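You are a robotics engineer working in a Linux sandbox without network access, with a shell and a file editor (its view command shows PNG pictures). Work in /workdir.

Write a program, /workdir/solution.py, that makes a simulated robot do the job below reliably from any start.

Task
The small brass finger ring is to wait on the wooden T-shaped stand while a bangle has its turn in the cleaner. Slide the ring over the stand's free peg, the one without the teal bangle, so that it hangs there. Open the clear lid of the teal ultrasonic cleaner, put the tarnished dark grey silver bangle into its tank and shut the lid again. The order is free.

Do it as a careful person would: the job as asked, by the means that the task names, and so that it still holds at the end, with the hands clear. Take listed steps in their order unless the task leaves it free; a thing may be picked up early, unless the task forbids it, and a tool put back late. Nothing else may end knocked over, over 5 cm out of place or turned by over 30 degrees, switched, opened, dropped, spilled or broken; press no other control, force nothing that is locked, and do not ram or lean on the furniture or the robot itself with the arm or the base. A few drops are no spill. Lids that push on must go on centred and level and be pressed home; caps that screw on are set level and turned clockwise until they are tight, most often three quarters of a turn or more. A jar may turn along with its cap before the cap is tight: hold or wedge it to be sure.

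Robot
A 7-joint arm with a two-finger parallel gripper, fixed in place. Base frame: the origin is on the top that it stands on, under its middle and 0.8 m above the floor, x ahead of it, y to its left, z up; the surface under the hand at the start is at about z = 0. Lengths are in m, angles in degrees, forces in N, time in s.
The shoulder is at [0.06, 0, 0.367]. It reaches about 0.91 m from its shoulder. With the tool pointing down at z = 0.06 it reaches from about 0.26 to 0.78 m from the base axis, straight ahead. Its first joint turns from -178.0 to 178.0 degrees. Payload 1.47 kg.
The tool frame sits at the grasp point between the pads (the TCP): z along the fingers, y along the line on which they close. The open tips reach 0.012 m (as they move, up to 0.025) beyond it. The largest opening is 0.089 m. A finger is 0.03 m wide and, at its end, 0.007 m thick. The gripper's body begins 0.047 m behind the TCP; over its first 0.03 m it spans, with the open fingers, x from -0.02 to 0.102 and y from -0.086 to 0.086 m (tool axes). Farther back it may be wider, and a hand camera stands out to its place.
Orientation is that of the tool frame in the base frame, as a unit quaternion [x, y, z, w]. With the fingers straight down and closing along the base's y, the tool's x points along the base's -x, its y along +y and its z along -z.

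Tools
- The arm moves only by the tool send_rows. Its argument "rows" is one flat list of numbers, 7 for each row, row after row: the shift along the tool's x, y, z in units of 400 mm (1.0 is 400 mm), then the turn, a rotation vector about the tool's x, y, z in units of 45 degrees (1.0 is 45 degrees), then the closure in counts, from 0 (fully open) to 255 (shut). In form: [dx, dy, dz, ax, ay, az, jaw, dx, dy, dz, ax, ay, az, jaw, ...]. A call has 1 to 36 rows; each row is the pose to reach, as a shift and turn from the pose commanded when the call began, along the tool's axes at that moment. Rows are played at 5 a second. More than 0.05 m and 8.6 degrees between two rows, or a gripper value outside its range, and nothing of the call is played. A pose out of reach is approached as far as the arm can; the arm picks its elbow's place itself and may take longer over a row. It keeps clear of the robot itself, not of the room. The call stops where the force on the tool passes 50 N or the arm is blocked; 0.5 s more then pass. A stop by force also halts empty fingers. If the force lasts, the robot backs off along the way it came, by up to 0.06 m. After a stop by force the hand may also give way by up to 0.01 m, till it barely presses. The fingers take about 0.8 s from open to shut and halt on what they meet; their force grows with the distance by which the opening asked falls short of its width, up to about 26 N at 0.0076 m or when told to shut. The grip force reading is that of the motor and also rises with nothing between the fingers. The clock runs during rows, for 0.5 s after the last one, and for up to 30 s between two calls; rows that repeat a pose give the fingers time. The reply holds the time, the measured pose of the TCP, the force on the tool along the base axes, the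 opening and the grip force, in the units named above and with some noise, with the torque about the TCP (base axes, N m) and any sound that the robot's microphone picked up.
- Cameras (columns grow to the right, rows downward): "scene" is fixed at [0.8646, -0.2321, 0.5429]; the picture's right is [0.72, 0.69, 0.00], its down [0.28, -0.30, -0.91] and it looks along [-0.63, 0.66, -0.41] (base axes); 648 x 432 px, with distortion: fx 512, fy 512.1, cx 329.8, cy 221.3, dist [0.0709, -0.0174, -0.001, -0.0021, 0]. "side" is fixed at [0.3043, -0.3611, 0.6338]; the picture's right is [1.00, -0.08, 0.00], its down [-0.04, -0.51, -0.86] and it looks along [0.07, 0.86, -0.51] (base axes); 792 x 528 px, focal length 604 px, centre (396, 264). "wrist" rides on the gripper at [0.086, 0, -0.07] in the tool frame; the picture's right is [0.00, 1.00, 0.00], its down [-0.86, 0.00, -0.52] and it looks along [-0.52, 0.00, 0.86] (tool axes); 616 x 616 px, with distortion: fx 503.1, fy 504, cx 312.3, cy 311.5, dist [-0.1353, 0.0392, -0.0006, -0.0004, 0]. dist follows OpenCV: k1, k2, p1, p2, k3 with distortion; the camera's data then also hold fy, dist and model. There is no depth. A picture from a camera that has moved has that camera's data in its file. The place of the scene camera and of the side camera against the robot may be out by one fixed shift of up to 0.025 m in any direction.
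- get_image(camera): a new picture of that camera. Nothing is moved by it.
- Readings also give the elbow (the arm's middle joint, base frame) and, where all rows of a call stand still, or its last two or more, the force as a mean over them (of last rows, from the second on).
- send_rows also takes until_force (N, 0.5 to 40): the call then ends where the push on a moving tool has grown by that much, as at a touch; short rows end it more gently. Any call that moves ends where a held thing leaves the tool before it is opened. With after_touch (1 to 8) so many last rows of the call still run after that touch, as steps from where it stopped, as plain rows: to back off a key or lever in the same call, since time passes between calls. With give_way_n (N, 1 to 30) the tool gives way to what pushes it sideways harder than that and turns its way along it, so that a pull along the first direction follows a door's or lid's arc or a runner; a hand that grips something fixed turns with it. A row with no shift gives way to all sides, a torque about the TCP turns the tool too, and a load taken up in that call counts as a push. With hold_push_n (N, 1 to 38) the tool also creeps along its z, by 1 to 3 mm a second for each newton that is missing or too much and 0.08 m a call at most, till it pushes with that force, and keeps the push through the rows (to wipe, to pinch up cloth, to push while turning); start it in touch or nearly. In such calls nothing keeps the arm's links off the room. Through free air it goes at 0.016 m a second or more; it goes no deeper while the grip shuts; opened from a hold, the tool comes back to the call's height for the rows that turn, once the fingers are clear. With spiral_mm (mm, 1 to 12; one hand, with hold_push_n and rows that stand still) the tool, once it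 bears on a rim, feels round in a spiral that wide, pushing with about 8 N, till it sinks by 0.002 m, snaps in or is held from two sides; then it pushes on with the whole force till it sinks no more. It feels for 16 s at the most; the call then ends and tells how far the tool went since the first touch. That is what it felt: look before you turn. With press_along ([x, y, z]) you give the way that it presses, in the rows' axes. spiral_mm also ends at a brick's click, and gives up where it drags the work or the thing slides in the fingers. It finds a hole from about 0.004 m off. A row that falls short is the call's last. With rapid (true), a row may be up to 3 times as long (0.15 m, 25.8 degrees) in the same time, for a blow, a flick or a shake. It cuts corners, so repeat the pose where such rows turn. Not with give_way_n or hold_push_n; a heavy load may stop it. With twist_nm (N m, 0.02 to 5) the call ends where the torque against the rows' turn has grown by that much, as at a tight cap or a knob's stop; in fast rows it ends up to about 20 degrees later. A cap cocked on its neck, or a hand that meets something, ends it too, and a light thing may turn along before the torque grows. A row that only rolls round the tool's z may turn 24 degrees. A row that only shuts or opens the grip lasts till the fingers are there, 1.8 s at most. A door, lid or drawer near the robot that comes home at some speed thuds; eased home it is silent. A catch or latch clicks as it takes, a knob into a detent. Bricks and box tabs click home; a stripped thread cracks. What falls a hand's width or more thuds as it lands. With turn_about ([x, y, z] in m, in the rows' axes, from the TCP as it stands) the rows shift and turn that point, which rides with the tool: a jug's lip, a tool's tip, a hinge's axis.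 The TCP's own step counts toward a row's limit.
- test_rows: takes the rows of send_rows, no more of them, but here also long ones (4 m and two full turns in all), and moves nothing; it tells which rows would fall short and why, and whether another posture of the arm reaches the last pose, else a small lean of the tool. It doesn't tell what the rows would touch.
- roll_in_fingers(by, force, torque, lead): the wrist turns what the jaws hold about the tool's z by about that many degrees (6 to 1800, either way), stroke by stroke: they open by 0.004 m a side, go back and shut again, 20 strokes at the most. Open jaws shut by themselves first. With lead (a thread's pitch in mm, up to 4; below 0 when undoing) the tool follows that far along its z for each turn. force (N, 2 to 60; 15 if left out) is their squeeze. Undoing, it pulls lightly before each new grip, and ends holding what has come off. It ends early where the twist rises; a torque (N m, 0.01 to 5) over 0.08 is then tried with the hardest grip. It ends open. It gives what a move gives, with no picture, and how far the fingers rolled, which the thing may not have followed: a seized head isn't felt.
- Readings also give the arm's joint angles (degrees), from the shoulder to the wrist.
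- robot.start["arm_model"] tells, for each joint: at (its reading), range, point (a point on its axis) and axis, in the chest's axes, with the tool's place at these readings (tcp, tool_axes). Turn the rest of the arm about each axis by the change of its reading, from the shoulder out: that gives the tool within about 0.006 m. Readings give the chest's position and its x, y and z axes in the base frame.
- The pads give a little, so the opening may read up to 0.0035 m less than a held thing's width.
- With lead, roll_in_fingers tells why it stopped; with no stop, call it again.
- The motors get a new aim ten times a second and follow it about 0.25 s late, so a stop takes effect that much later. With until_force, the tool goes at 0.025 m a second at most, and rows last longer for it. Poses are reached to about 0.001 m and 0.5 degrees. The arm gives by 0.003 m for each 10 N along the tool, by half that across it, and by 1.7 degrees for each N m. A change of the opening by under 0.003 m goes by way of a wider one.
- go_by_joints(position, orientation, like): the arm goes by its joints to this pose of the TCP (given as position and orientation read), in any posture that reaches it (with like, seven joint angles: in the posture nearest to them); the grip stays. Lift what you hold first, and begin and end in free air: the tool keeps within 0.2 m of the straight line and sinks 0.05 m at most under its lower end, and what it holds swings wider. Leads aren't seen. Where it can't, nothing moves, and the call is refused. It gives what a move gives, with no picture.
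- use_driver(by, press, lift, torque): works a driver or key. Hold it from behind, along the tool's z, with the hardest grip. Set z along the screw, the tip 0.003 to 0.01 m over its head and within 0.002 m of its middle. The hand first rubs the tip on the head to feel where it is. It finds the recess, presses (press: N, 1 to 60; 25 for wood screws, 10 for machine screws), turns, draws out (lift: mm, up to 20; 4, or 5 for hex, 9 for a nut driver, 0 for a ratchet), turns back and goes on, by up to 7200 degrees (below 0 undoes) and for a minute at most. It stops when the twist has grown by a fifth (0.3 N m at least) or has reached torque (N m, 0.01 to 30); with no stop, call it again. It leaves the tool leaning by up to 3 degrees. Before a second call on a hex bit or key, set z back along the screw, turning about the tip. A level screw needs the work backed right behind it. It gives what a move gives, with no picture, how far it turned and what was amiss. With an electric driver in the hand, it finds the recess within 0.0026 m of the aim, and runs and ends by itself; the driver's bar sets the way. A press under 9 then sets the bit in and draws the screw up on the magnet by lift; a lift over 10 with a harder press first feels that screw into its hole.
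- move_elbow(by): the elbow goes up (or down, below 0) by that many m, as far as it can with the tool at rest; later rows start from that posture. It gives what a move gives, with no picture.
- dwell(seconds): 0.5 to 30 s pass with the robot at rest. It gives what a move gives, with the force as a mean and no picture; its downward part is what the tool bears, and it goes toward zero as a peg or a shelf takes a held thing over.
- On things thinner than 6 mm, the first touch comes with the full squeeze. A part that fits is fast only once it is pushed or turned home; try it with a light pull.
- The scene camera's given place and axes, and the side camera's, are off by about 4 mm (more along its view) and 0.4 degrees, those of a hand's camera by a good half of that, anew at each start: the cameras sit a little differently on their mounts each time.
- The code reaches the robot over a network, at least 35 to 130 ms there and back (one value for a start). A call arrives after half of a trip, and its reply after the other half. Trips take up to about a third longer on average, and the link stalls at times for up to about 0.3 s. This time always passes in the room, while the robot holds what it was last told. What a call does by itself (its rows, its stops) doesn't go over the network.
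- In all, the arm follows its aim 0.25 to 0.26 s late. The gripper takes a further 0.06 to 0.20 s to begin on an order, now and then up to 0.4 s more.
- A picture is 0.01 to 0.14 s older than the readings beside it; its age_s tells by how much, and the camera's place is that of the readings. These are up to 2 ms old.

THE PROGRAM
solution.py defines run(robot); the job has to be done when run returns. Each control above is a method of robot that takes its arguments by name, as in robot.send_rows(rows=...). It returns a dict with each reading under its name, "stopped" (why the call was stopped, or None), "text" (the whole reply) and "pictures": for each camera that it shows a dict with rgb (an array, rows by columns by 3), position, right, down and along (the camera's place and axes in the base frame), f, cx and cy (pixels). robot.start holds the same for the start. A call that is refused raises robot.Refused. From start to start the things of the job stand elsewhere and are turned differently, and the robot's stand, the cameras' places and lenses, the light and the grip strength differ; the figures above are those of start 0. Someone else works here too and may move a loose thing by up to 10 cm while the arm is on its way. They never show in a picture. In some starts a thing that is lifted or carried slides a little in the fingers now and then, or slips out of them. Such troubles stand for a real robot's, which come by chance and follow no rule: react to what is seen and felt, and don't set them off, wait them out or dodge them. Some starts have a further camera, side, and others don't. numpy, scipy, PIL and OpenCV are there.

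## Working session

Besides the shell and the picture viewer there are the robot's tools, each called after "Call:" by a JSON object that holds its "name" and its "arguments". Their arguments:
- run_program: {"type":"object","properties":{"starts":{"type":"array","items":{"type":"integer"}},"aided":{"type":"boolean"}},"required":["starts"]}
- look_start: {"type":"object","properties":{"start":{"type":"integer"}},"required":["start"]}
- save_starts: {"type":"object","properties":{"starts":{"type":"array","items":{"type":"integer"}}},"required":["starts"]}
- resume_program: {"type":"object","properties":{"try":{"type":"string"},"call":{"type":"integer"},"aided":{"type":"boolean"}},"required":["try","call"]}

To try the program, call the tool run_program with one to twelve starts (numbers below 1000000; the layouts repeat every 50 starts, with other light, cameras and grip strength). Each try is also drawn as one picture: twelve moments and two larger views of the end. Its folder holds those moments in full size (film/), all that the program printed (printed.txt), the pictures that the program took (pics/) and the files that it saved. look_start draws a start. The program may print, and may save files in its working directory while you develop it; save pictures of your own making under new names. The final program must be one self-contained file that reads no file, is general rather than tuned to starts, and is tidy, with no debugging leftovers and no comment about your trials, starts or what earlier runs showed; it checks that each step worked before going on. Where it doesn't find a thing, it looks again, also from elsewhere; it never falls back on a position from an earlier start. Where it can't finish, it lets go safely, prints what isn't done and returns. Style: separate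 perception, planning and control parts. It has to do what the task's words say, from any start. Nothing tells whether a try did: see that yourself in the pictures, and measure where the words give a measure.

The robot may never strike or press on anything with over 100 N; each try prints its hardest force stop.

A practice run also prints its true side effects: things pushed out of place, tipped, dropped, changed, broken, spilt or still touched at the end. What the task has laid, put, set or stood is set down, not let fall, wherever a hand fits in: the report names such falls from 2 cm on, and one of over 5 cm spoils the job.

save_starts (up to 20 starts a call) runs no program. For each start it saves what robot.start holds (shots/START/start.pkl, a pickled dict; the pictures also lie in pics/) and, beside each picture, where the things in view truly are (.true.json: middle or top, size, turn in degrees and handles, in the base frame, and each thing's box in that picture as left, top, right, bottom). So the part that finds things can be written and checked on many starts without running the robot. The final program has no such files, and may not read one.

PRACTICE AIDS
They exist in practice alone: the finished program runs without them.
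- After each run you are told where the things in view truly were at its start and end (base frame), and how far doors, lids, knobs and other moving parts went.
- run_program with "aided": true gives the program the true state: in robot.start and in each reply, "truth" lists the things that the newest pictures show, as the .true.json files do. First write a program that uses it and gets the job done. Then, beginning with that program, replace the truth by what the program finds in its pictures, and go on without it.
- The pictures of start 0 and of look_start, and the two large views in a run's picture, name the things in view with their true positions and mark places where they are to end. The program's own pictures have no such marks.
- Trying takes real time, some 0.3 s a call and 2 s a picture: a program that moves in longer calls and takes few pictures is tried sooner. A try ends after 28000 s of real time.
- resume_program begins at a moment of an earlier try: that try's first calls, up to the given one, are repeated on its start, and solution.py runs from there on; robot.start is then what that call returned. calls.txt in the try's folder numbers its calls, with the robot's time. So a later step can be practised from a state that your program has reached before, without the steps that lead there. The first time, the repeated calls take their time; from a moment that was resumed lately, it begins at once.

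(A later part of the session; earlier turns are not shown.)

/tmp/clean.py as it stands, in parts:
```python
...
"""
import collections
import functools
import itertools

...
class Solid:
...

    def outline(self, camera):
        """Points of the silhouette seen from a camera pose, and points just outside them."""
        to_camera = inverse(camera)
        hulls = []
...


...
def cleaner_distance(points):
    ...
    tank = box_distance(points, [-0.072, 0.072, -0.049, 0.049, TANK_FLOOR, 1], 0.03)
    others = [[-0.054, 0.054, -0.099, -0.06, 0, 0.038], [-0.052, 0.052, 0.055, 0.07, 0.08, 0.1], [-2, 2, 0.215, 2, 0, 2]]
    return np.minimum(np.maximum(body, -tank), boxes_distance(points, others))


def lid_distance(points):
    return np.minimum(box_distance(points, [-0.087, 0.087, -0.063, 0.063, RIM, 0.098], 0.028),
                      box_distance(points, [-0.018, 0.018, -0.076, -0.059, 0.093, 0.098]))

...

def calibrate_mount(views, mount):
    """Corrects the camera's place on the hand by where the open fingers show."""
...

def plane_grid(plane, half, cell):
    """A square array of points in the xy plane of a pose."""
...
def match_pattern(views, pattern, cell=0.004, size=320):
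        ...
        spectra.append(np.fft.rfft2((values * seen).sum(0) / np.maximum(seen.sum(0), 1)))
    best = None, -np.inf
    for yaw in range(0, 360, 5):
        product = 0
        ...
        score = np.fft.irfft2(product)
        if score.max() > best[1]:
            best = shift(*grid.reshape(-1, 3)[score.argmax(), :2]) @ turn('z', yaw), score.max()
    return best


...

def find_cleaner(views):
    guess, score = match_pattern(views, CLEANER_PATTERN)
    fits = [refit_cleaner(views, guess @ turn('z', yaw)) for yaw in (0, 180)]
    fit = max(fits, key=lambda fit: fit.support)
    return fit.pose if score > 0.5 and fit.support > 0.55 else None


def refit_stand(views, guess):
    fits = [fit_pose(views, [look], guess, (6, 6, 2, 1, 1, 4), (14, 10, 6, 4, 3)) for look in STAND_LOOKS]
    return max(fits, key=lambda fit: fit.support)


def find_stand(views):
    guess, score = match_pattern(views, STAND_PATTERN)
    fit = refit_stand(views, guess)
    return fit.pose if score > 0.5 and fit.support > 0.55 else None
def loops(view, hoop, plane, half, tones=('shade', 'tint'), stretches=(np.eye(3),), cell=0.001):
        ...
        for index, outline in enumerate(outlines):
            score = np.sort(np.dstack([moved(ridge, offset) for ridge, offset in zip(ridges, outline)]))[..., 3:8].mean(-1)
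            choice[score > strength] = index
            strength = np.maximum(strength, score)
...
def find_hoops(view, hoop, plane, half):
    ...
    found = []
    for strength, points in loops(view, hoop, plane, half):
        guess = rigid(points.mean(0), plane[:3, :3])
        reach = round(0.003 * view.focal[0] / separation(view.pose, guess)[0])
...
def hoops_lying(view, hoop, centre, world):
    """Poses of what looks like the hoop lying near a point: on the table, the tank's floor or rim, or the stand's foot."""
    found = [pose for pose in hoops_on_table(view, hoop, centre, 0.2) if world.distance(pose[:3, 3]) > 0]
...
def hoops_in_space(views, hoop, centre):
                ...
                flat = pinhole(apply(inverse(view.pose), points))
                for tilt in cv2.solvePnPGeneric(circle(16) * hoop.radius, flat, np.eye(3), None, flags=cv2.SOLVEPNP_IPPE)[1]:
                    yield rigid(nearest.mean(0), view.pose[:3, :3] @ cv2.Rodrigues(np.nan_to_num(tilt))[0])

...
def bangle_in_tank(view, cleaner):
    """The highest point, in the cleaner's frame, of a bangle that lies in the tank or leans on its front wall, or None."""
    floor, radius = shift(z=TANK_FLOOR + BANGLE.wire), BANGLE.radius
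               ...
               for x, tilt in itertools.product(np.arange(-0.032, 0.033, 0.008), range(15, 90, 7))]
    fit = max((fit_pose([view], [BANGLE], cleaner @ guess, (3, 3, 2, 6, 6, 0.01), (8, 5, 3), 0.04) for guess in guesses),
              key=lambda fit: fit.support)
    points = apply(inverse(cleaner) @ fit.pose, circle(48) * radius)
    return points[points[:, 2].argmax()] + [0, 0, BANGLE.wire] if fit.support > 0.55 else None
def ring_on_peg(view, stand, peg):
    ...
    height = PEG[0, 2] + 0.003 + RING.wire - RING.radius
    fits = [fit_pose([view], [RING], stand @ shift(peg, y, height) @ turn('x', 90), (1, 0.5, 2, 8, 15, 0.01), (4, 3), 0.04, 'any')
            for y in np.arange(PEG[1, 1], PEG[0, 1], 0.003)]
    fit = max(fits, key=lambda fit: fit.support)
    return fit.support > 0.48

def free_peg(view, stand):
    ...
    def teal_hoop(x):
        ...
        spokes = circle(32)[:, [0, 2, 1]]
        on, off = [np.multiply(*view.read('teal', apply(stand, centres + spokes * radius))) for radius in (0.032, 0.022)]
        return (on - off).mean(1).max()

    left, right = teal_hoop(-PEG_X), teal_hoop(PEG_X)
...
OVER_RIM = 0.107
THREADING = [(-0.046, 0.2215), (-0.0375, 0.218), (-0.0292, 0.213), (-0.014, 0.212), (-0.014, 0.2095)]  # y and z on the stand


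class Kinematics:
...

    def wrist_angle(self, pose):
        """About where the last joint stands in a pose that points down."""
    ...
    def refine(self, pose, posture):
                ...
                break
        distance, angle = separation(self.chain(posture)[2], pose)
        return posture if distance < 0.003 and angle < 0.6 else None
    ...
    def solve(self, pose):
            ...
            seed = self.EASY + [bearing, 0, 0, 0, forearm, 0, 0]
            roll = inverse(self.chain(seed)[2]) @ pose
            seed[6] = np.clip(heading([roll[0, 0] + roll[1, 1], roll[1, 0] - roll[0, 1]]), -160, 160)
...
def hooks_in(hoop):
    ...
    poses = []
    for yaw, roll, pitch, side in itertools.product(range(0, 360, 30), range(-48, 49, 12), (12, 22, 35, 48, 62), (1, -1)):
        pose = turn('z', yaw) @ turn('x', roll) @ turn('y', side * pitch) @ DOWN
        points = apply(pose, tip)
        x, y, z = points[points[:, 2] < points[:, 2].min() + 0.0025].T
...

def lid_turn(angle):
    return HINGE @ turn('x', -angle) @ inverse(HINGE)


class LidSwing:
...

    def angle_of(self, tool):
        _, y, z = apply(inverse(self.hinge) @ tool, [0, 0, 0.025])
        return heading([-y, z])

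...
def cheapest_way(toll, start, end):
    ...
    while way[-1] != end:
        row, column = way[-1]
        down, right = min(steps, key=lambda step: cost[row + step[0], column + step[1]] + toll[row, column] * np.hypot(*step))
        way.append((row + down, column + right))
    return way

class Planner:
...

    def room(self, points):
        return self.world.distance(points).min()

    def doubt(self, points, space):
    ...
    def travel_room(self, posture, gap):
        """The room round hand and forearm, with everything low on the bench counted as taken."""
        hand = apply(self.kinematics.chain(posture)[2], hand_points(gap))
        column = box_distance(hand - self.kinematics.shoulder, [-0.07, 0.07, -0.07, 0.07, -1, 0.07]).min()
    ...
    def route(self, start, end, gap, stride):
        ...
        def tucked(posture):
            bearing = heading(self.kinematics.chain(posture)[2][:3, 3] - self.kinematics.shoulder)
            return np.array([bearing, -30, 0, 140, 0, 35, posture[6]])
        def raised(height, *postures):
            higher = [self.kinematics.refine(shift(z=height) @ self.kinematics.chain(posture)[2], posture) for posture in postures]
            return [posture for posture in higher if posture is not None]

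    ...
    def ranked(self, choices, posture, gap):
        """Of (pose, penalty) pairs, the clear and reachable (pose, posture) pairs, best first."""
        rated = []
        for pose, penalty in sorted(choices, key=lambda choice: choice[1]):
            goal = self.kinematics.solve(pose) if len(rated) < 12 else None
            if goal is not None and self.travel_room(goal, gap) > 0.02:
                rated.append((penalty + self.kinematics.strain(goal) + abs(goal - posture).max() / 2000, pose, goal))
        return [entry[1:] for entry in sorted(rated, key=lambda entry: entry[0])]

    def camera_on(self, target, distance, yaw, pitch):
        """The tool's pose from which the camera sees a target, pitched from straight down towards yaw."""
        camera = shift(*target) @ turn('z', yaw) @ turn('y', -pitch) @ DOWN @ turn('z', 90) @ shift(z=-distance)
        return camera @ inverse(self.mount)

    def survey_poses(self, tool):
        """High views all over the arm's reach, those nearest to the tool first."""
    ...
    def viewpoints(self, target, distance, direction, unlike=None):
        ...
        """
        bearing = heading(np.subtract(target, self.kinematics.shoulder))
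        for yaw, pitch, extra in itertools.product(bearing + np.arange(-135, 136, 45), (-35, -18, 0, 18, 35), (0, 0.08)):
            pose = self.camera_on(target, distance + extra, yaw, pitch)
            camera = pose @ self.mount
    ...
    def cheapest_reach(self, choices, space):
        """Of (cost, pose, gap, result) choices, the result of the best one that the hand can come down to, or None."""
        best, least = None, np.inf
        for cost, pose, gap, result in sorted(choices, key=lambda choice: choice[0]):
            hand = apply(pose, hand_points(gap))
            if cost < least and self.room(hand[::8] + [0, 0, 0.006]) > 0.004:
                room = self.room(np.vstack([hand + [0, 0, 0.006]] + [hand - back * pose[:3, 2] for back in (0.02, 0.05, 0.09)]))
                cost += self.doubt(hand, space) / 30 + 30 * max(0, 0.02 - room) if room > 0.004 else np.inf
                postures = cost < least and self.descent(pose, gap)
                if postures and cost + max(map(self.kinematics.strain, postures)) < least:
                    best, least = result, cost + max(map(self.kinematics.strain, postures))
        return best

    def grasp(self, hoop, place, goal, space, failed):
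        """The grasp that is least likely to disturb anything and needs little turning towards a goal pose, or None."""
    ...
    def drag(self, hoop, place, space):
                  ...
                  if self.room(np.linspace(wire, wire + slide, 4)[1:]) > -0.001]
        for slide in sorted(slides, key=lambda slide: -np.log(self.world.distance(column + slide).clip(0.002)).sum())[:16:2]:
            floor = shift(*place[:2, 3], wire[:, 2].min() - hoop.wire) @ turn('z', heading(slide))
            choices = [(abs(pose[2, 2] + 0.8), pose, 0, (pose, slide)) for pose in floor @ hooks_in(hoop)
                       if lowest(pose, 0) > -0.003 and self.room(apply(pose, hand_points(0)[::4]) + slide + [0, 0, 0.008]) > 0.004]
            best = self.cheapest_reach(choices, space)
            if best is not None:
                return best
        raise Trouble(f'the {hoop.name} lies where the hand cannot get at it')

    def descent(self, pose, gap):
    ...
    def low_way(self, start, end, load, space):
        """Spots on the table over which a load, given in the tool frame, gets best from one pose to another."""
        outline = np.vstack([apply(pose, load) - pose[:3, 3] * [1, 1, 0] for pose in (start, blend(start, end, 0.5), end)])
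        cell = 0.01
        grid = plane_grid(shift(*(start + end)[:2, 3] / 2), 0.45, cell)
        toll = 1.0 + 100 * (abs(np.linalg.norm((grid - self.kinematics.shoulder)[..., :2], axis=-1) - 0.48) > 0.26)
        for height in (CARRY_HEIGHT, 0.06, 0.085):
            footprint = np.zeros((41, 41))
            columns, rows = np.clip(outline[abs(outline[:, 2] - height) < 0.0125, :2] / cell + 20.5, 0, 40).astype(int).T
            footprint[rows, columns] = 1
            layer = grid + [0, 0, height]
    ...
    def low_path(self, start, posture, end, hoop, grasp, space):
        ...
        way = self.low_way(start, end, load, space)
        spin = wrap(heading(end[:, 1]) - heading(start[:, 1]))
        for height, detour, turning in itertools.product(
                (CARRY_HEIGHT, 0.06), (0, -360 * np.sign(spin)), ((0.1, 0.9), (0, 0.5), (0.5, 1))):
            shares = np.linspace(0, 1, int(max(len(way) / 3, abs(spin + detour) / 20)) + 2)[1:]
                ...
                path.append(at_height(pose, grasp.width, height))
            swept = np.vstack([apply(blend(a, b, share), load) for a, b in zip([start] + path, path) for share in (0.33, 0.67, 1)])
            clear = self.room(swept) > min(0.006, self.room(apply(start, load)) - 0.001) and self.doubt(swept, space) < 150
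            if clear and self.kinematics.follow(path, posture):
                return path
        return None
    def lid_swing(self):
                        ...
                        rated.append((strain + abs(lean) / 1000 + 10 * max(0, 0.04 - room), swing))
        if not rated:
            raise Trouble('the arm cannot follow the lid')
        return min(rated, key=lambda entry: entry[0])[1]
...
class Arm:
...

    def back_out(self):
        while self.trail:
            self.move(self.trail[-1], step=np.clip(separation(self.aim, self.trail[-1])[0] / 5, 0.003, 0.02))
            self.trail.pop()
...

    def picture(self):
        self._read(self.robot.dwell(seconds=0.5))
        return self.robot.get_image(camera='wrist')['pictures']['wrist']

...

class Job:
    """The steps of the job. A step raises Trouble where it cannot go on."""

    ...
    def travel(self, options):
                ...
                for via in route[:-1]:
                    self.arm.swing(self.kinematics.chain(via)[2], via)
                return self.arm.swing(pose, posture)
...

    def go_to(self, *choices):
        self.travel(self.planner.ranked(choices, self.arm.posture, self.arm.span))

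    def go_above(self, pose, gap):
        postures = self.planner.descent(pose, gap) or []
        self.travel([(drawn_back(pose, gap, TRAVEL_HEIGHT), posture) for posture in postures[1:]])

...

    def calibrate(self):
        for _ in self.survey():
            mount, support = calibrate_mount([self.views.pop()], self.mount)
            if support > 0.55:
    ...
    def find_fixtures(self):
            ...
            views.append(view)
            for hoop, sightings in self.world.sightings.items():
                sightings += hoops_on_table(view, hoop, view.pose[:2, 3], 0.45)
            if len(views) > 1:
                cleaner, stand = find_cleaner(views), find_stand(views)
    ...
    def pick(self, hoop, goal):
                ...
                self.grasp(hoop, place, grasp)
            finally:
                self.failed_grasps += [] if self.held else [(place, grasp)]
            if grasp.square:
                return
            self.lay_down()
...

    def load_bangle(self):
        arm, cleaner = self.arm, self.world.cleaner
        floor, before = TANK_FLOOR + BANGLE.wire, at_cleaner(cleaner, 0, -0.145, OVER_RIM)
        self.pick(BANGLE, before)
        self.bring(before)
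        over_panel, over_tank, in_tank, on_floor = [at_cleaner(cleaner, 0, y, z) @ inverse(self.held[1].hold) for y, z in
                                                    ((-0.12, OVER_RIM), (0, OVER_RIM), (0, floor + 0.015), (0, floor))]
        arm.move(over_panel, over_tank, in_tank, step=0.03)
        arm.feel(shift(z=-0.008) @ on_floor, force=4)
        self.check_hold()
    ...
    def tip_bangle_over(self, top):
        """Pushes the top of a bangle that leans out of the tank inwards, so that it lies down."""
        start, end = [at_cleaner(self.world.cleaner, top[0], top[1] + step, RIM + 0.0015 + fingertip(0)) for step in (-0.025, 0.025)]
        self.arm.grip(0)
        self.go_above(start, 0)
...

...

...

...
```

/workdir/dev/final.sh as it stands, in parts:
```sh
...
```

```bash
cd /workdir && python - <<'E'
import sys; sys.path.insert(0,'dev')
from ed import *
edit('1_models.py',
("""    others = [[-0.054, 0.054, -0.099, -0.06, 0, 0.038], [-0.052, 0.052, 0.055, 0.07, 0.08, 0.1], [-2, 2, 0.215, 2, 0, 2]]
    return np.minimum(np.maximum(body, -tank), boxes_distance(points, others))
""","""    panel, hinges = [-0.054, 0.054, -0.099, -0.06, 0, 0.038], [-0.052, 0.052, 0.055, 0.07, 0.08, 0.1]
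    wall = [-2, 2, 0.215, 2, 0, 2]
    return np.minimum(np.maximum(body, -tank), boxes_distance(points, [panel, hinges, wall]))
"""),
("def lid_distance(points):\n",'def lid_distance(points):\n    """Signed distance from the shut lid and its tab."""\n'),
("""    def outline(self, camera):
        spokes = circle(48)""",'''    def outline(self, camera):
        """Points of the wire's inner and outer silhouette, and points just outside them."""
        spokes = circle(48)'''),
)
edit('2_perception.py',
("""            score = np.sort(np.dstack([moved(ridge, offset) for ridge, offset in zip(ridges, outline)]))[..., 3:8].mean(-1)
""","""            along = np.dstack([moved(ridge, offset) for ridge, offset in zip(ridges, outline)])
            score = np.sort(along)[..., 3:8].mean(-1)
"""),
("    for strength, points in loops(view, hoop, plane, half):\n        guess","    for _, points in loops(view, hoop, plane, half):\n        strength = _  # DEV\n        guess"),
('''"""Poses of what looks like the hoop lying near a point: on the table, the tank's floor or rim, or the stand's foot."""''',
 '''"""Poses of what looks like the hoop near a point: on the table, the tank's floor or rim, or the stand's foot."""'''),
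("""                for tilt in cv2.solvePnPGeneric(circle(16) * hoop.radius, flat, np.eye(3), None, flags=cv2.SOLVEPNP_IPPE)[1]:
""","""                tilts = cv2.solvePnPGeneric(circle(16) * hoop.radius, flat, np.eye(3), None, flags=cv2.SOLVEPNP_IPPE)[1]
                for tilt in tilts:
"""),
('''"""The highest point, in the cleaner's frame, of a bangle that lies in the tank or leans on its front wall, or None."""''',
 '''"""The top, in the cleaner's frame, of a bangle that lies in the tank or leans on its front wall, or None."""'''),
("""    fit = max((fit_pose([view], [BANGLE], cleaner @ guess, (3, 3, 2, 6, 6, 0.01), (8, 5, 3), 0.04) for guess in guesses),
              key=lambda fit: fit.support)
""","""    fit = best(fit_pose([view], [BANGLE], cleaner @ guess, (3, 3, 2, 6, 6, 0.01), (8, 5, 3), 0.04) for guess in guesses)
"""),
("""    fits = [fit_pose([view], [RING], stand @ shift(peg, y, height) @ turn('x', 90), (1, 0.5, 2, 8, 15, 0.01), (4, 3), 0.04, 'any')
            for y in np.arange(PEG[1, 1], PEG[0, 1], 0.003)]
    fit = max(fits, key=lambda fit: fit.support)
""","""    guesses = [stand @ shift(peg, y, height) @ turn('x', 90) for y in np.arange(PEG[1, 1], PEG[0, 1], 0.003)]
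    fit = best(fit_pose([view], [RING], guess, (1, 0.5, 2, 8, 15, 0.01), (4, 3), 0.04, 'any') for guess in guesses)
"""),
("""        on, off = [np.multiply(*view.read('teal', apply(stand, centres + spokes * radius))) for radius in (0.032, 0.022)]
""","""        on, off = [np.multiply(*view.read('teal', apply(stand, centres + spokes * radius)))
                   for radius in (BANGLE.radius, BANGLE.radius - 0.01)]
"""),
("""    fits = [refit_cleaner(views, guess @ turn('z', yaw)) for yaw in (0, 180)]
    fit = max(fits, key=lambda fit: fit.support)
    print('cleaner', round(score, 2), [float(round(f.support, 2)) for f in fits], fit.count)  # DEV
""","""    fit = best(refit_cleaner(views, guess @ turn('z', yaw)) for yaw in (0, 180))
    print('cleaner', round(score, 2), round(fit.support, 2), fit.count)  # DEV
"""),
("""    fits = [fit_pose(views, [look], guess, (6, 6, 2, 1, 1, 4), (14, 10, 6, 4, 3)) for look in STAND_LOOKS]
    return max(fits, key=lambda fit: fit.support)
""","""    return best(fit_pose(views, [look], guess, (6, 6, 2, 1, 1, 4), (14, 10, 6, 4, 3)) for look in STAND_LOOKS)
"""),
("def calibrate_mount(views, mount):","def best(fits):\n    return max(fits, key=lambda fit: fit.support)\n\n\ndef calibrate_mount(views, mount):"),
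("    best = None, -np.inf\n","    match = None, -np.inf\n"),
("""        if score.max() > best[1]:
            best = shift(*grid.reshape(-1, 3)[score.argmax(), :2]) @ turn('z', yaw), score.max()
    return best
""","""        if score.max() > match[1]:
            match = shift(*grid.reshape(-1, 3)[score.argmax(), :2]) @ turn('z', yaw), score.max()
    return match
"""),
("def find_cleaner(views):\n",'def find_cleaner(views):\n    """The cleaner\'s pose, wherever it stands in the views, or None."""\n'),
("def find_stand(views):\n",'def find_stand(views):\n    """The stand\'s pose, wherever it stands in the views, or None."""\n'),
)
between('2_perception.py','def calibrate_mount','def plane_grid','''def calibrate_mount(view, mount):
    """The camera's place on the hand, corrected by where the open fingers show, and the fit's support."""
    view = copy.copy(view)
    view.pose, view.clear = np.eye(4), np.zeros_like(view.clear)
    view.clear[4:int(0.95 * len(view.clear)), 4:-4] = 1
    shape = fingers(view.gap)
    seen_from_camera = Solid(shape.tone, *[apply(inverse(mount), part) for part in shape.parts])
    fit = fit_pose([view], [seen_from_camera], np.eye(4), (3, 3, 3, 0.15, 0.15, 0.15), (30, 15, 6, 3, 3))
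    return mount @ inverse(fit.pose), fit.support


''')
edit('0_geometry.py',("import collections\n","import collections\nimport copy\n"))
edit('3_planning.py',
("""THREADING = [(-0.046, 0.2215), (-0.0375, 0.218), (-0.0292, 0.213), (-0.014, 0.212), (-0.014, 0.2095)]  # y and z on the stand
""","""# The way of the ring's middle along a peg, as y and z on the stand.
THREADING = [(-0.046, 0.2215), (-0.0375, 0.218), (-0.0292, 0.213), (-0.014, 0.212), (-0.014, 0.2095)]
"""),
("""    for yaw, roll, pitch, side in itertools.product(range(0, 360, 30), range(-48, 49, 12), (12, 22, 35, 48, 62), (1, -1)):
        pose = turn('z', yaw) @ turn('x', roll) @ turn('y', side * pitch) @ DOWN
""","""    pitches = [side * pitch for pitch in (12, 22, 35, 48, 62) for side in (1, -1)]
    for yaw, roll, pitch in itertools.product(range(0, 360, 30), range(-48, 49, 12), pitches):
        pose = turn('z', yaw) @ turn('x', roll) @ turn('y', pitch) @ DOWN
"""),
("""        row, column = way[-1]
        down, right = min(steps, key=lambda step: cost[row + step[0], column + step[1]] + toll[row, column] * np.hypot(*step))
        way.append((row + down, column + right))
""","""        onward = [tuple(np.add(way[-1], step)) for step in steps]
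        totals = [cost[cell] + toll[way[-1]] * np.hypot(*step) for cell, step in zip(onward, steps)]
        way.append(onward[np.argmin(totals)])
"""),
("""            higher = [self.kinematics.refine(shift(z=height) @ self.kinematics.chain(posture)[2], posture) for posture in postures]
""","""            higher = [self.kinematics.refine(shift(z=height) @ self.kinematics.tool_pose(posture), posture)
                      for posture in postures]
"""),
("""    def wrist_angle(self, pose):""","""    def tool_pose(self, posture):
        return self.chain(posture)[2]

    def wrist_angle(self, pose):"""),
("separation(self.chain(posture)[2], pose)","separation(self.tool_pose(posture), pose)"),
("inverse(self.chain(seed)[2])","inverse(self.tool_pose(seed))"),
("apply(self.kinematics.chain(posture)[2], hand_points(gap))","apply(self.kinematics.tool_pose(posture), hand_points(gap))"),
("heading(self.kinematics.chain(posture)[2][:3, 3]","heading(self.kinematics.tool_pose(posture)[:3, 3]"),
("""        bearing = heading(np.subtract(target, self.kinematics.shoulder))
        for yaw, pitch, extra in itertools.product(bearing + np.arange(-135, 136, 45), (-35, -18, 0, 18, 35), (0, 0.08)):
""","""        yaws = heading(np.subtract(target, self.kinematics.shoulder)) + np.arange(-135, 136, 45)
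        for yaw, pitch, extra in itertools.product(yaws, (-35, -18, 0, 18, 35), (0, 0.08)):
"""),
("""        best, least = None, np.inf
""","""        chosen, least = None, np.inf
"""),
("""                room = self.room(np.vstack([hand + [0, 0, 0.006]] + [hand - back * pose[:3, 2] for back in (0.02, 0.05, 0.09)]))
""","""                coming_down = [hand - back * pose[:3, 2] for back in (0.02, 0.05, 0.09)]
                room = self.room(np.vstack([hand + [0, 0, 0.006], *coming_down]))
"""),
("""                    best, least = result, cost + max(map(self.kinematics.strain, postures))
        print('    reach', best[1:] if isinstance(best, Grasp) else best and (fmt(best[0]), best[1].round(3)), 'cost %.2f' % least)  # DEV
        return best
""","""                    chosen, least = result, cost + max(map(self.kinematics.strain, postures))
        print('    reach', chosen[1:] if isinstance(chosen, Grasp) else chosen and (fmt(chosen[0]), chosen[1].round(3)), 'cost %.2f' % least)  # DEV
        return chosen
"""),
("""        for slide in sorted(slides, key=lambda slide: -np.log(self.world.distance(column + slide).clip(0.002)).sum())[:16:2]:
""","""        slides.sort(key=lambda slide: -np.log(self.world.distance(column + slide).clip(0.002)).sum())
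        for slide in slides[:16:2]:
"""),
("""                       if lowest(pose, 0) > -0.003 and self.room(apply(pose, hand_points(0)[::4]) + slide + [0, 0, 0.008]) > 0.004]
            best = self.cheapest_reach(choices, space)
            if best is not None:
                return best
""","""                       if lowest(pose, 0) > -0.003
                       and self.room(apply(pose, hand_points(0)[::4]) + slide + [0, 0, 0.008]) > 0.004]
            chosen = self.cheapest_reach(choices, space)
            if chosen is not None:
                return chosen
"""),
("""        outline = np.vstack([apply(pose, load) - pose[:3, 3] * [1, 1, 0] for pose in (start, blend(start, end, 0.5), end)])
        cell = 0.01
        grid = plane_grid(shift(*(start + end)[:2, 3] / 2), 0.45, cell)
""","""        outline = np.vstack([apply(pose, load) - pose[:3, 3] * [1, 1, 0]
                             for pose in (start, blend(start, end, 0.5), end)])
        cell = 0.01
        grid = plane_grid(shift(*(start + end)[:2, 3] / 2), max(0.45, separation(start, end)[0] / 2 + 0.1), cell)
"""),
("""            footprint = np.zeros((41, 41))
            columns, rows = np.clip(outline[abs(outline[:, 2] - height) < 0.0125, :2] / cell + 20.5, 0, 40).astype(int).T
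""","""            footprint, level = np.zeros((41, 41)), outline[abs(outline[:, 2] - height) < 0.0125, :2]
            columns, rows = np.clip(level / cell + 20.5, 0, 40).astype(int).T
"""),
("""        spin = wrap(heading(end[:, 1]) - heading(start[:, 1]))
""","""        spin = wrap(heading(end[:, 1]) - heading(start[:, 1]))
        needed = min(0.006, self.room(apply(start, load)) - 0.001)
"""),
("""            swept = np.vstack([apply(blend(a, b, share), load) for a, b in zip([start] + path, path) for share in (0.33, 0.67, 1)])
""","""            swept = np.vstack([apply(blend(a, b, share), load)
                               for a, b in zip([start] + path, path) for share in (0.33, 0.67, 1)])
"""),
("""            clear = self.room(swept) > min(0.006, self.room(apply(start, load)) - 0.001) and self.doubt(swept, space) < 150
            if clear and self.kinematics.follow(path, posture):
""","""            if self.room(swept) > needed and self.doubt(swept, space) < 150 and self.kinematics.follow(path, posture):
"""),
("""    def room(self, points):
""",'''    def room(self, points):
        """The least distance of the points from the known obstacles."""
'''),
("def lid_turn(angle):\n",'def lid_turn(angle):\n    """The lid\'s pose in the cleaner\'s frame at an opening angle."""\n'),
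("    def angle_of(self, tool):\n",'    def angle_of(self, tool):\n        """The angle of a lid whose tab lies between the fingers."""\n'),
)
between('3_planning.py','''        rated = []
        for roll in (0, 180):''','''        if not rated:
            raise Trouble('the arm cannot follow''','''        rated = []
        for roll, lean in itertools.product((0, 180), (0, 15, -15, 25, -25)):
            swing = LidSwing(self.world.cleaner, roll, lean)
            poses = [swing.at(angle) for angle in np.linspace(0, LID_OPEN, 8)]
            poses.append(swing.clear_of(max(LID_OPEN + 1, self.world.lid)))
            postures = self.kinematics.follow(poses, self.kinematics.solve(poses[0]))
            if postures and self.ranked([(poses[-1], 0)], postures[-1], swing.OPENING):
                hand = np.vstack([apply(pose, hand_points(swing.OPENING)) for pose in poses])
                room = stand_distance(apply(inverse(self.world.stand), hand), self.world.free_peg).min()
                strain = np.mean([self.kinematics.strain(posture) for posture in postures])
                if room > 0.01:
                    rated.append((strain + abs(lean) / 1000 + 10 * max(0, 0.04 - room), swing))
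''')
edit('4_control.py',
("    def back_out(self):\n",'    def back_out(self):\n        """Goes back through the marked poses."""\n'),
("    def picture(self):\n",'    def picture(self):\n        """A picture of the hand camera, taken with the arm at rest."""\n'),
)
edit('5_task.py',
("self.arm.swing(self.kinematics.chain(via)[2], via)","self.arm.swing(self.kinematics.tool_pose(via), via)"),
("calibrate_mount([self.views.pop()], self.mount)","calibrate_mount(self.views.pop(), self.mount)"),
("    def go_to(self, *choices):\n",'    def go_to(self, *choices):\n        """Goes to the best of some (pose, penalty) choices."""\n'),
("    def go_above(self, pose, gap):\n",'    def go_above(self, pose, gap):\n        """Goes to where the hand can come down along the tool to a pose."""\n'),
("    def calibrate(self):\n",'    def calibrate(self):\n        """Finds how the camera sits on the hand."""\n'),
("""            for hoop, sightings in self.world.sightings.items():
                sightings += hoops_on_table(view, hoop, view.pose[:2, 3], 0.45)
""","""            for hoop, sightings in self.world.sightings.items():
                sightings.extend(hoops_on_table(view, hoop, view.pose[:2, 3], 0.45))
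"""),
("""            finally:
                self.failed_grasps += [] if self.held else [(place, grasp)]
""","""            finally:
                if self.held is None:
                    self.failed_grasps.append((place, grasp))
"""),
("""    def load_bangle(self):
""",'''    def load_bangle(self):
        """Takes the bangle over the front rim and sets it on the tank's floor."""
'''),
("""        over_panel, over_tank, in_tank, on_floor = [at_cleaner(cleaner, 0, y, z) @ inverse(self.held[1].hold) for y, z in
                                                    ((-0.12, OVER_RIM), (0, OVER_RIM), (0, floor + 0.015), (0, floor))]
        arm.move(over_panel, over_tank, in_tank, step=0.03)
""","""        *way, on_floor = [at_cleaner(cleaner, 0, y, z) @ inverse(self.held[1].hold)
                          for y, z in ((-0.12, OVER_RIM), (0, OVER_RIM), (0, floor + 0.015), (0, floor))]
        arm.move(*way, step=0.03)
"""),
("""        start, end = [at_cleaner(self.world.cleaner, top[0], top[1] + step, RIM + 0.0015 + fingertip(0)) for step in (-0.025, 0.025)]
""","""        height = RIM + 0.0015 + fingertip(0)
        start, end = [at_cleaner(self.world.cleaner, top[0], top[1] + step, height) for step in (-0.025, 0.025)]
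"""),
("    def hang_ring(self):\n",'    def hang_ring(self):\n        """Takes the ring to the free peg and lets go of it once it shows round the peg."""\n'),
("except (Trouble, self.robot.Refused) as trouble:","except (Trouble, self.robot.Refused, np.linalg.LinAlgError, cv2.error) as trouble:"),
)
between('5_task.py','    def perform(self):','def run(robot)','''    def place_hoops(self, steps):
        """Opens the lid, does the steps for the hoops and shuts the lid; gives the steps that failed."""
        if self.achieve(self.open_lid, self.lid_is_open, 3):
            steps = [step for step in steps if not self.achieve(step.action, step.check, 8)]
        if self.world.lid != 0:
            self.achieve(self.shut_lid, self.lid_is_shut, 3)
        return steps

    def perform(self):
        """Does the job and gives the names of what is left undone."""
        steps = [Step(RING, self.hang_ring, self.ring_hangs, 'hanging the ring on the stand'),
                 Step(BANGLE, self.load_bangle, self.bangle_is_loaded, 'putting the bangle into the tank')]
        if self.achieve(self.get_bearings, self.knows_bench, 2):
            steps = self.place_hoops(steps)
            for step in steps:  # with the lid shut, the hand gets at more places: move the hoop into the open
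                self.guarded(self.pick, step.hoop, self.arm.aim)
                self.empty_hand()
            if steps:
                steps = self.place_hoops(steps)
        self.guarded(self.free_hand)
        return [step.name for step in steps] + (['shutting the lid'] if self.world.lid != 0 else [])


''')
edit('5_task.py',("class Job:\n","Step = collections.namedtuple('Step', 'hoop action check name')\n\n\nclass Job:\n"))
E
sed -i 's/calibrate_mount(\[View(P\[0\]\[1\],tool(P\[0\]\[2\]),m0,P\[0\]\[2\]\[.finger_gap.\])\],m0)/calibrate_mount(View(P[0][1],tool(P[0][2]),m0,P[0][2]["finger_gap"]),m0)/' dev/lib.py; grep -n calibrate dev/lib.py; dev/final.sh /tmp/clean.py; python dev/lint.py /tmp/clean.py; dev/build.sh
```

```text
17:    m,s=calibrate_mount(View(P[0][1],tool(P[0][2]),m0,P[0][2]["finger_gap"]),m0)
unused def run
```

Call:
{"name": "run_program", "arguments": {"starts": [30,60]}}

```text
start 30: the program ran to its end; ended at 782 s after 426 calls; force stops 0; side effects: grimy ring was dropped, not set down; picture: runs/036_start30/film.png
truly, at the start (base frame, m): grimy brass ring middle [0.262, 0.107, 0.002], turned -123.0 degrees; right peg of the stand top [0.447, 0.43, 0.215], turned 0.0 degrees; cleaner's lid middle [0.56, 0.358, 0.095], turned to -0.0 degrees (shut 0.0, open 100.0); grimy silver bangle middle [0.556, -0.014, 0.002], turned -55.0 degrees
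truly, at the end (base frame, m): grimy brass ring middle [0.448, 0.43, 0.208], turned 0.0 degrees; right peg of the stand top [0.448, 0.432, 0.215], turned 0.0 degrees; cleaner's lid middle [0.56, 0.358, 0.095], turned to -0.0 degrees (shut 0.0, open 100.0); grimy silver bangle middle [0.555, 0.358, 0.038], turned -19.0 degrees; cleaner's tank top [0.56, 0.36, 0.035], turned 0.0 degrees; ultrasonic cleaner middle [0.56, 0.341, 0.046], turned 0.0 degrees; cleaner's time key middle [0.52, 0.28, 0.035], slid to -0.0 (shut 0.0, open 0.002); cleaner's start key middle [0.6, 0.28, 0.035], slid to -0.0 (shut 0.0, open 0.002); enamelled bangle middle [0.343, 0.446, 0.19], turned 3.0 degrees; display stand middle [0.393, 0.442, 0.114], turned 0.0 degrees; UV lamp middle [0.775, 0.38, 0.036], turned 0.0 degrees; ultrasonic cleaner cord middle [0.562, 0.519, 0.011]; UV lamp's start key middle [0.815, 0.35, 0.073], slid to -0.0 (shut 0.0, open 0.002); ultrasonic cleaner plug middle [0.57, 0.598, 0.08], turned 0.0 degrees; UV lamp's drawer middle [0.775, 0.355, 0.018], slid to 0.0 (shut 0.0, open 0.085); resin bezel pendant middle [0.71, 0.163, 0.002], turned 0.0 degrees
truly, parts that move: cleaner's lid turns from 0 (shut) to 100 (open) degrees: -0 at the start, -0 to 97.9 on the way, -0 at the end; cleaner's time key slides from 0 (shut) to 2 (open) mm: -0 at the start, -0 to -0 on the way, -0 at the end; cleaner's start key slides from 0 (shut) to 2 (open) mm: -0 at the start, -0 to -0 on the way, -0 at the end; earring hook turns from -100 (shut) to 100 (open) degrees: -0 at the start, -0 to -0 on the way, -0 at the end; UV lamp's start key slides from 0 (shut) to 2 (open) mm: -0 at the start, -0 to -0 on the way, -0 at the end; UV lamp's drawer slides from 0 (shut) to 85 (open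) mm: 0 at the start, 0 to 0 on the way, 0 at the end; organiser lid turns from 0 (shut) to 178 (open) degrees: -0 at the start, -0 to -0 on the way, -0 at the end; pliers handle turns from 0 (shut) to 26 (open) degrees: -0 at the start, -0 to -0 on the way, -0 at the end
go_to: there is no clear way to where the hand has to go
move: stopped in row 7: the held thing left the tool; the commanded pose is now the measured one
hang_ring: the ring has not got to the rim
check_hold: the ring slipped out of the fingers
hang_ring: the held thing left the tool; the commanded pose is now the measured one
check_hold: the ring slipped out of the fingers
hang_ring: stopped in row 4: the held thing left the tool; the commanded pose is now the measured one
check_hold: the ring slipped out of the fingers
hang_ring: the fingers missed the ring
hang_ring: the fingers missed the ring
hang_ring: the held thing left the tool; the commanded pose is now the measured one
check_hold: the ring slipped out of the fingers
load_bangle: stopped in row 5: the held thing left the tool; the commanded pose is now the measured one
check_hold: the bangle slipped out of the fingers
load_bangle: stopped in row 12: the held thing left the tool; the commanded pose is now the measured one
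check_hold: the bangle slipped out of the fingers
The job is done.

start 60: the program ran to its end; ended at 453 s after 251 calls; force stops 0; side effects: none; picture: runs/036_start60/film.png
truly, at the start (base frame, m): grimy brass ring middle [0.68, 0.238, 0.002], turned -144.0 degrees; right peg of the stand top [0.447, 0.43, 0.215], turned 0.0 degrees; cleaner's lid middle [0.56, 0.358, 0.095], turned to -0.0 degrees (shut 0.0, open 100.0); grimy silver bangle middle [0.465, 0.1, 0.002], turned -77.0 degrees; cleaner's tank top [0.56, 0.36, 0.035], turned 0.0 degrees
truly, at the end (base frame, m): grimy brass ring middle [0.448, 0.428, 0.208], turned -173.0 degrees; right peg of the stand top [0.448, 0.43, 0.215], turned 0.0 degrees; cleaner's lid middle [0.56, 0.358, 0.095], turned to -0.0 degrees (shut 0.0, open 100.0); grimy silver bangle middle [0.559, 0.362, 0.038], turned -123.0 degrees; cleaner's tank top [0.56, 0.36, 0.035], turned 0.0 degrees; ultrasonic cleaner middle [0.56, 0.341, 0.046], turned 0.0 degrees; cleaner's time key middle [0.52, 0.28, 0.035], slid to -0.0 (shut 0.0, open 0.002); cleaner's start key middle [0.6, 0.28, 0.035], slid to -0.0 (shut 0.0, open 0.002); enamelled bangle middle [0.343, 0.444, 0.191], turned 0.0 degrees; display stand middle [0.393, 0.44, 0.114], turned 0.0 degrees; UV lamp middle [0.775, 0.38, 0.036], turned 0.0 degrees; ultrasonic cleaner cord middle [0.562, 0.519, 0.011]; UV lamp's start key middle [0.815, 0.35, 0.073], slid to -0.0 (shut 0.0, open 0.002); ultrasonic cleaner plug middle [0.57, 0.598, 0.08], turned 0.0 degrees; UV lamp's drawer middle [0.775, 0.355, 0.018], slid to 0.0 (shut 0.0, open 0.085); resin bezel pendant middle [0.71, 0.163, 0.002], turned 0.0 degrees
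truly, parts that move: cleaner's lid turns from 0 (shut) to 100 (open) degrees: -0 at the start, -0 to 97.2 on the way, -0 at the end; cleaner's time key slides from 0 (shut) to 2 (open) mm: -0 at the start, -0 to -0 on the way, -0 at the end; cleaner's start key slides from 0 (shut) to 2 (open) mm: -0 at the start, -0 to -0 on the way, -0 at the end; earring hook turns from -100 (shut) to 100 (open) degrees: -0 at the start, -0 to -0 on the way, -0 at the end; UV lamp's start key slides from 0 (shut) to 2 (open) mm: -0 at the start, -0 to -0 on the way, -0 at the end; UV lamp's drawer slides from 0 (shut) to 85 (open) mm: 0 at the start, 0 to 0 on the way, 0 at the end; polisher's switch turns from -10 (shut) to 10 (open) degrees: -10 at the start, -10 to -10 on the way, -10 at the end
hang_ring: stopped in row 6: the held thing left the tool; the commanded pose is now the measured one
check_hold: the ring slipped out of the fingers
hang_ring: stopped in row 4: the held thing left the tool; the commanded pose is now the measured one
check_hold: the ring slipped out of the fingers
load_bangle: stopped in row 9: the held thing left the tool; the commanded pose is now the measured one
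check_hold: the bangle slipped out of the fingers
The job is done.
```

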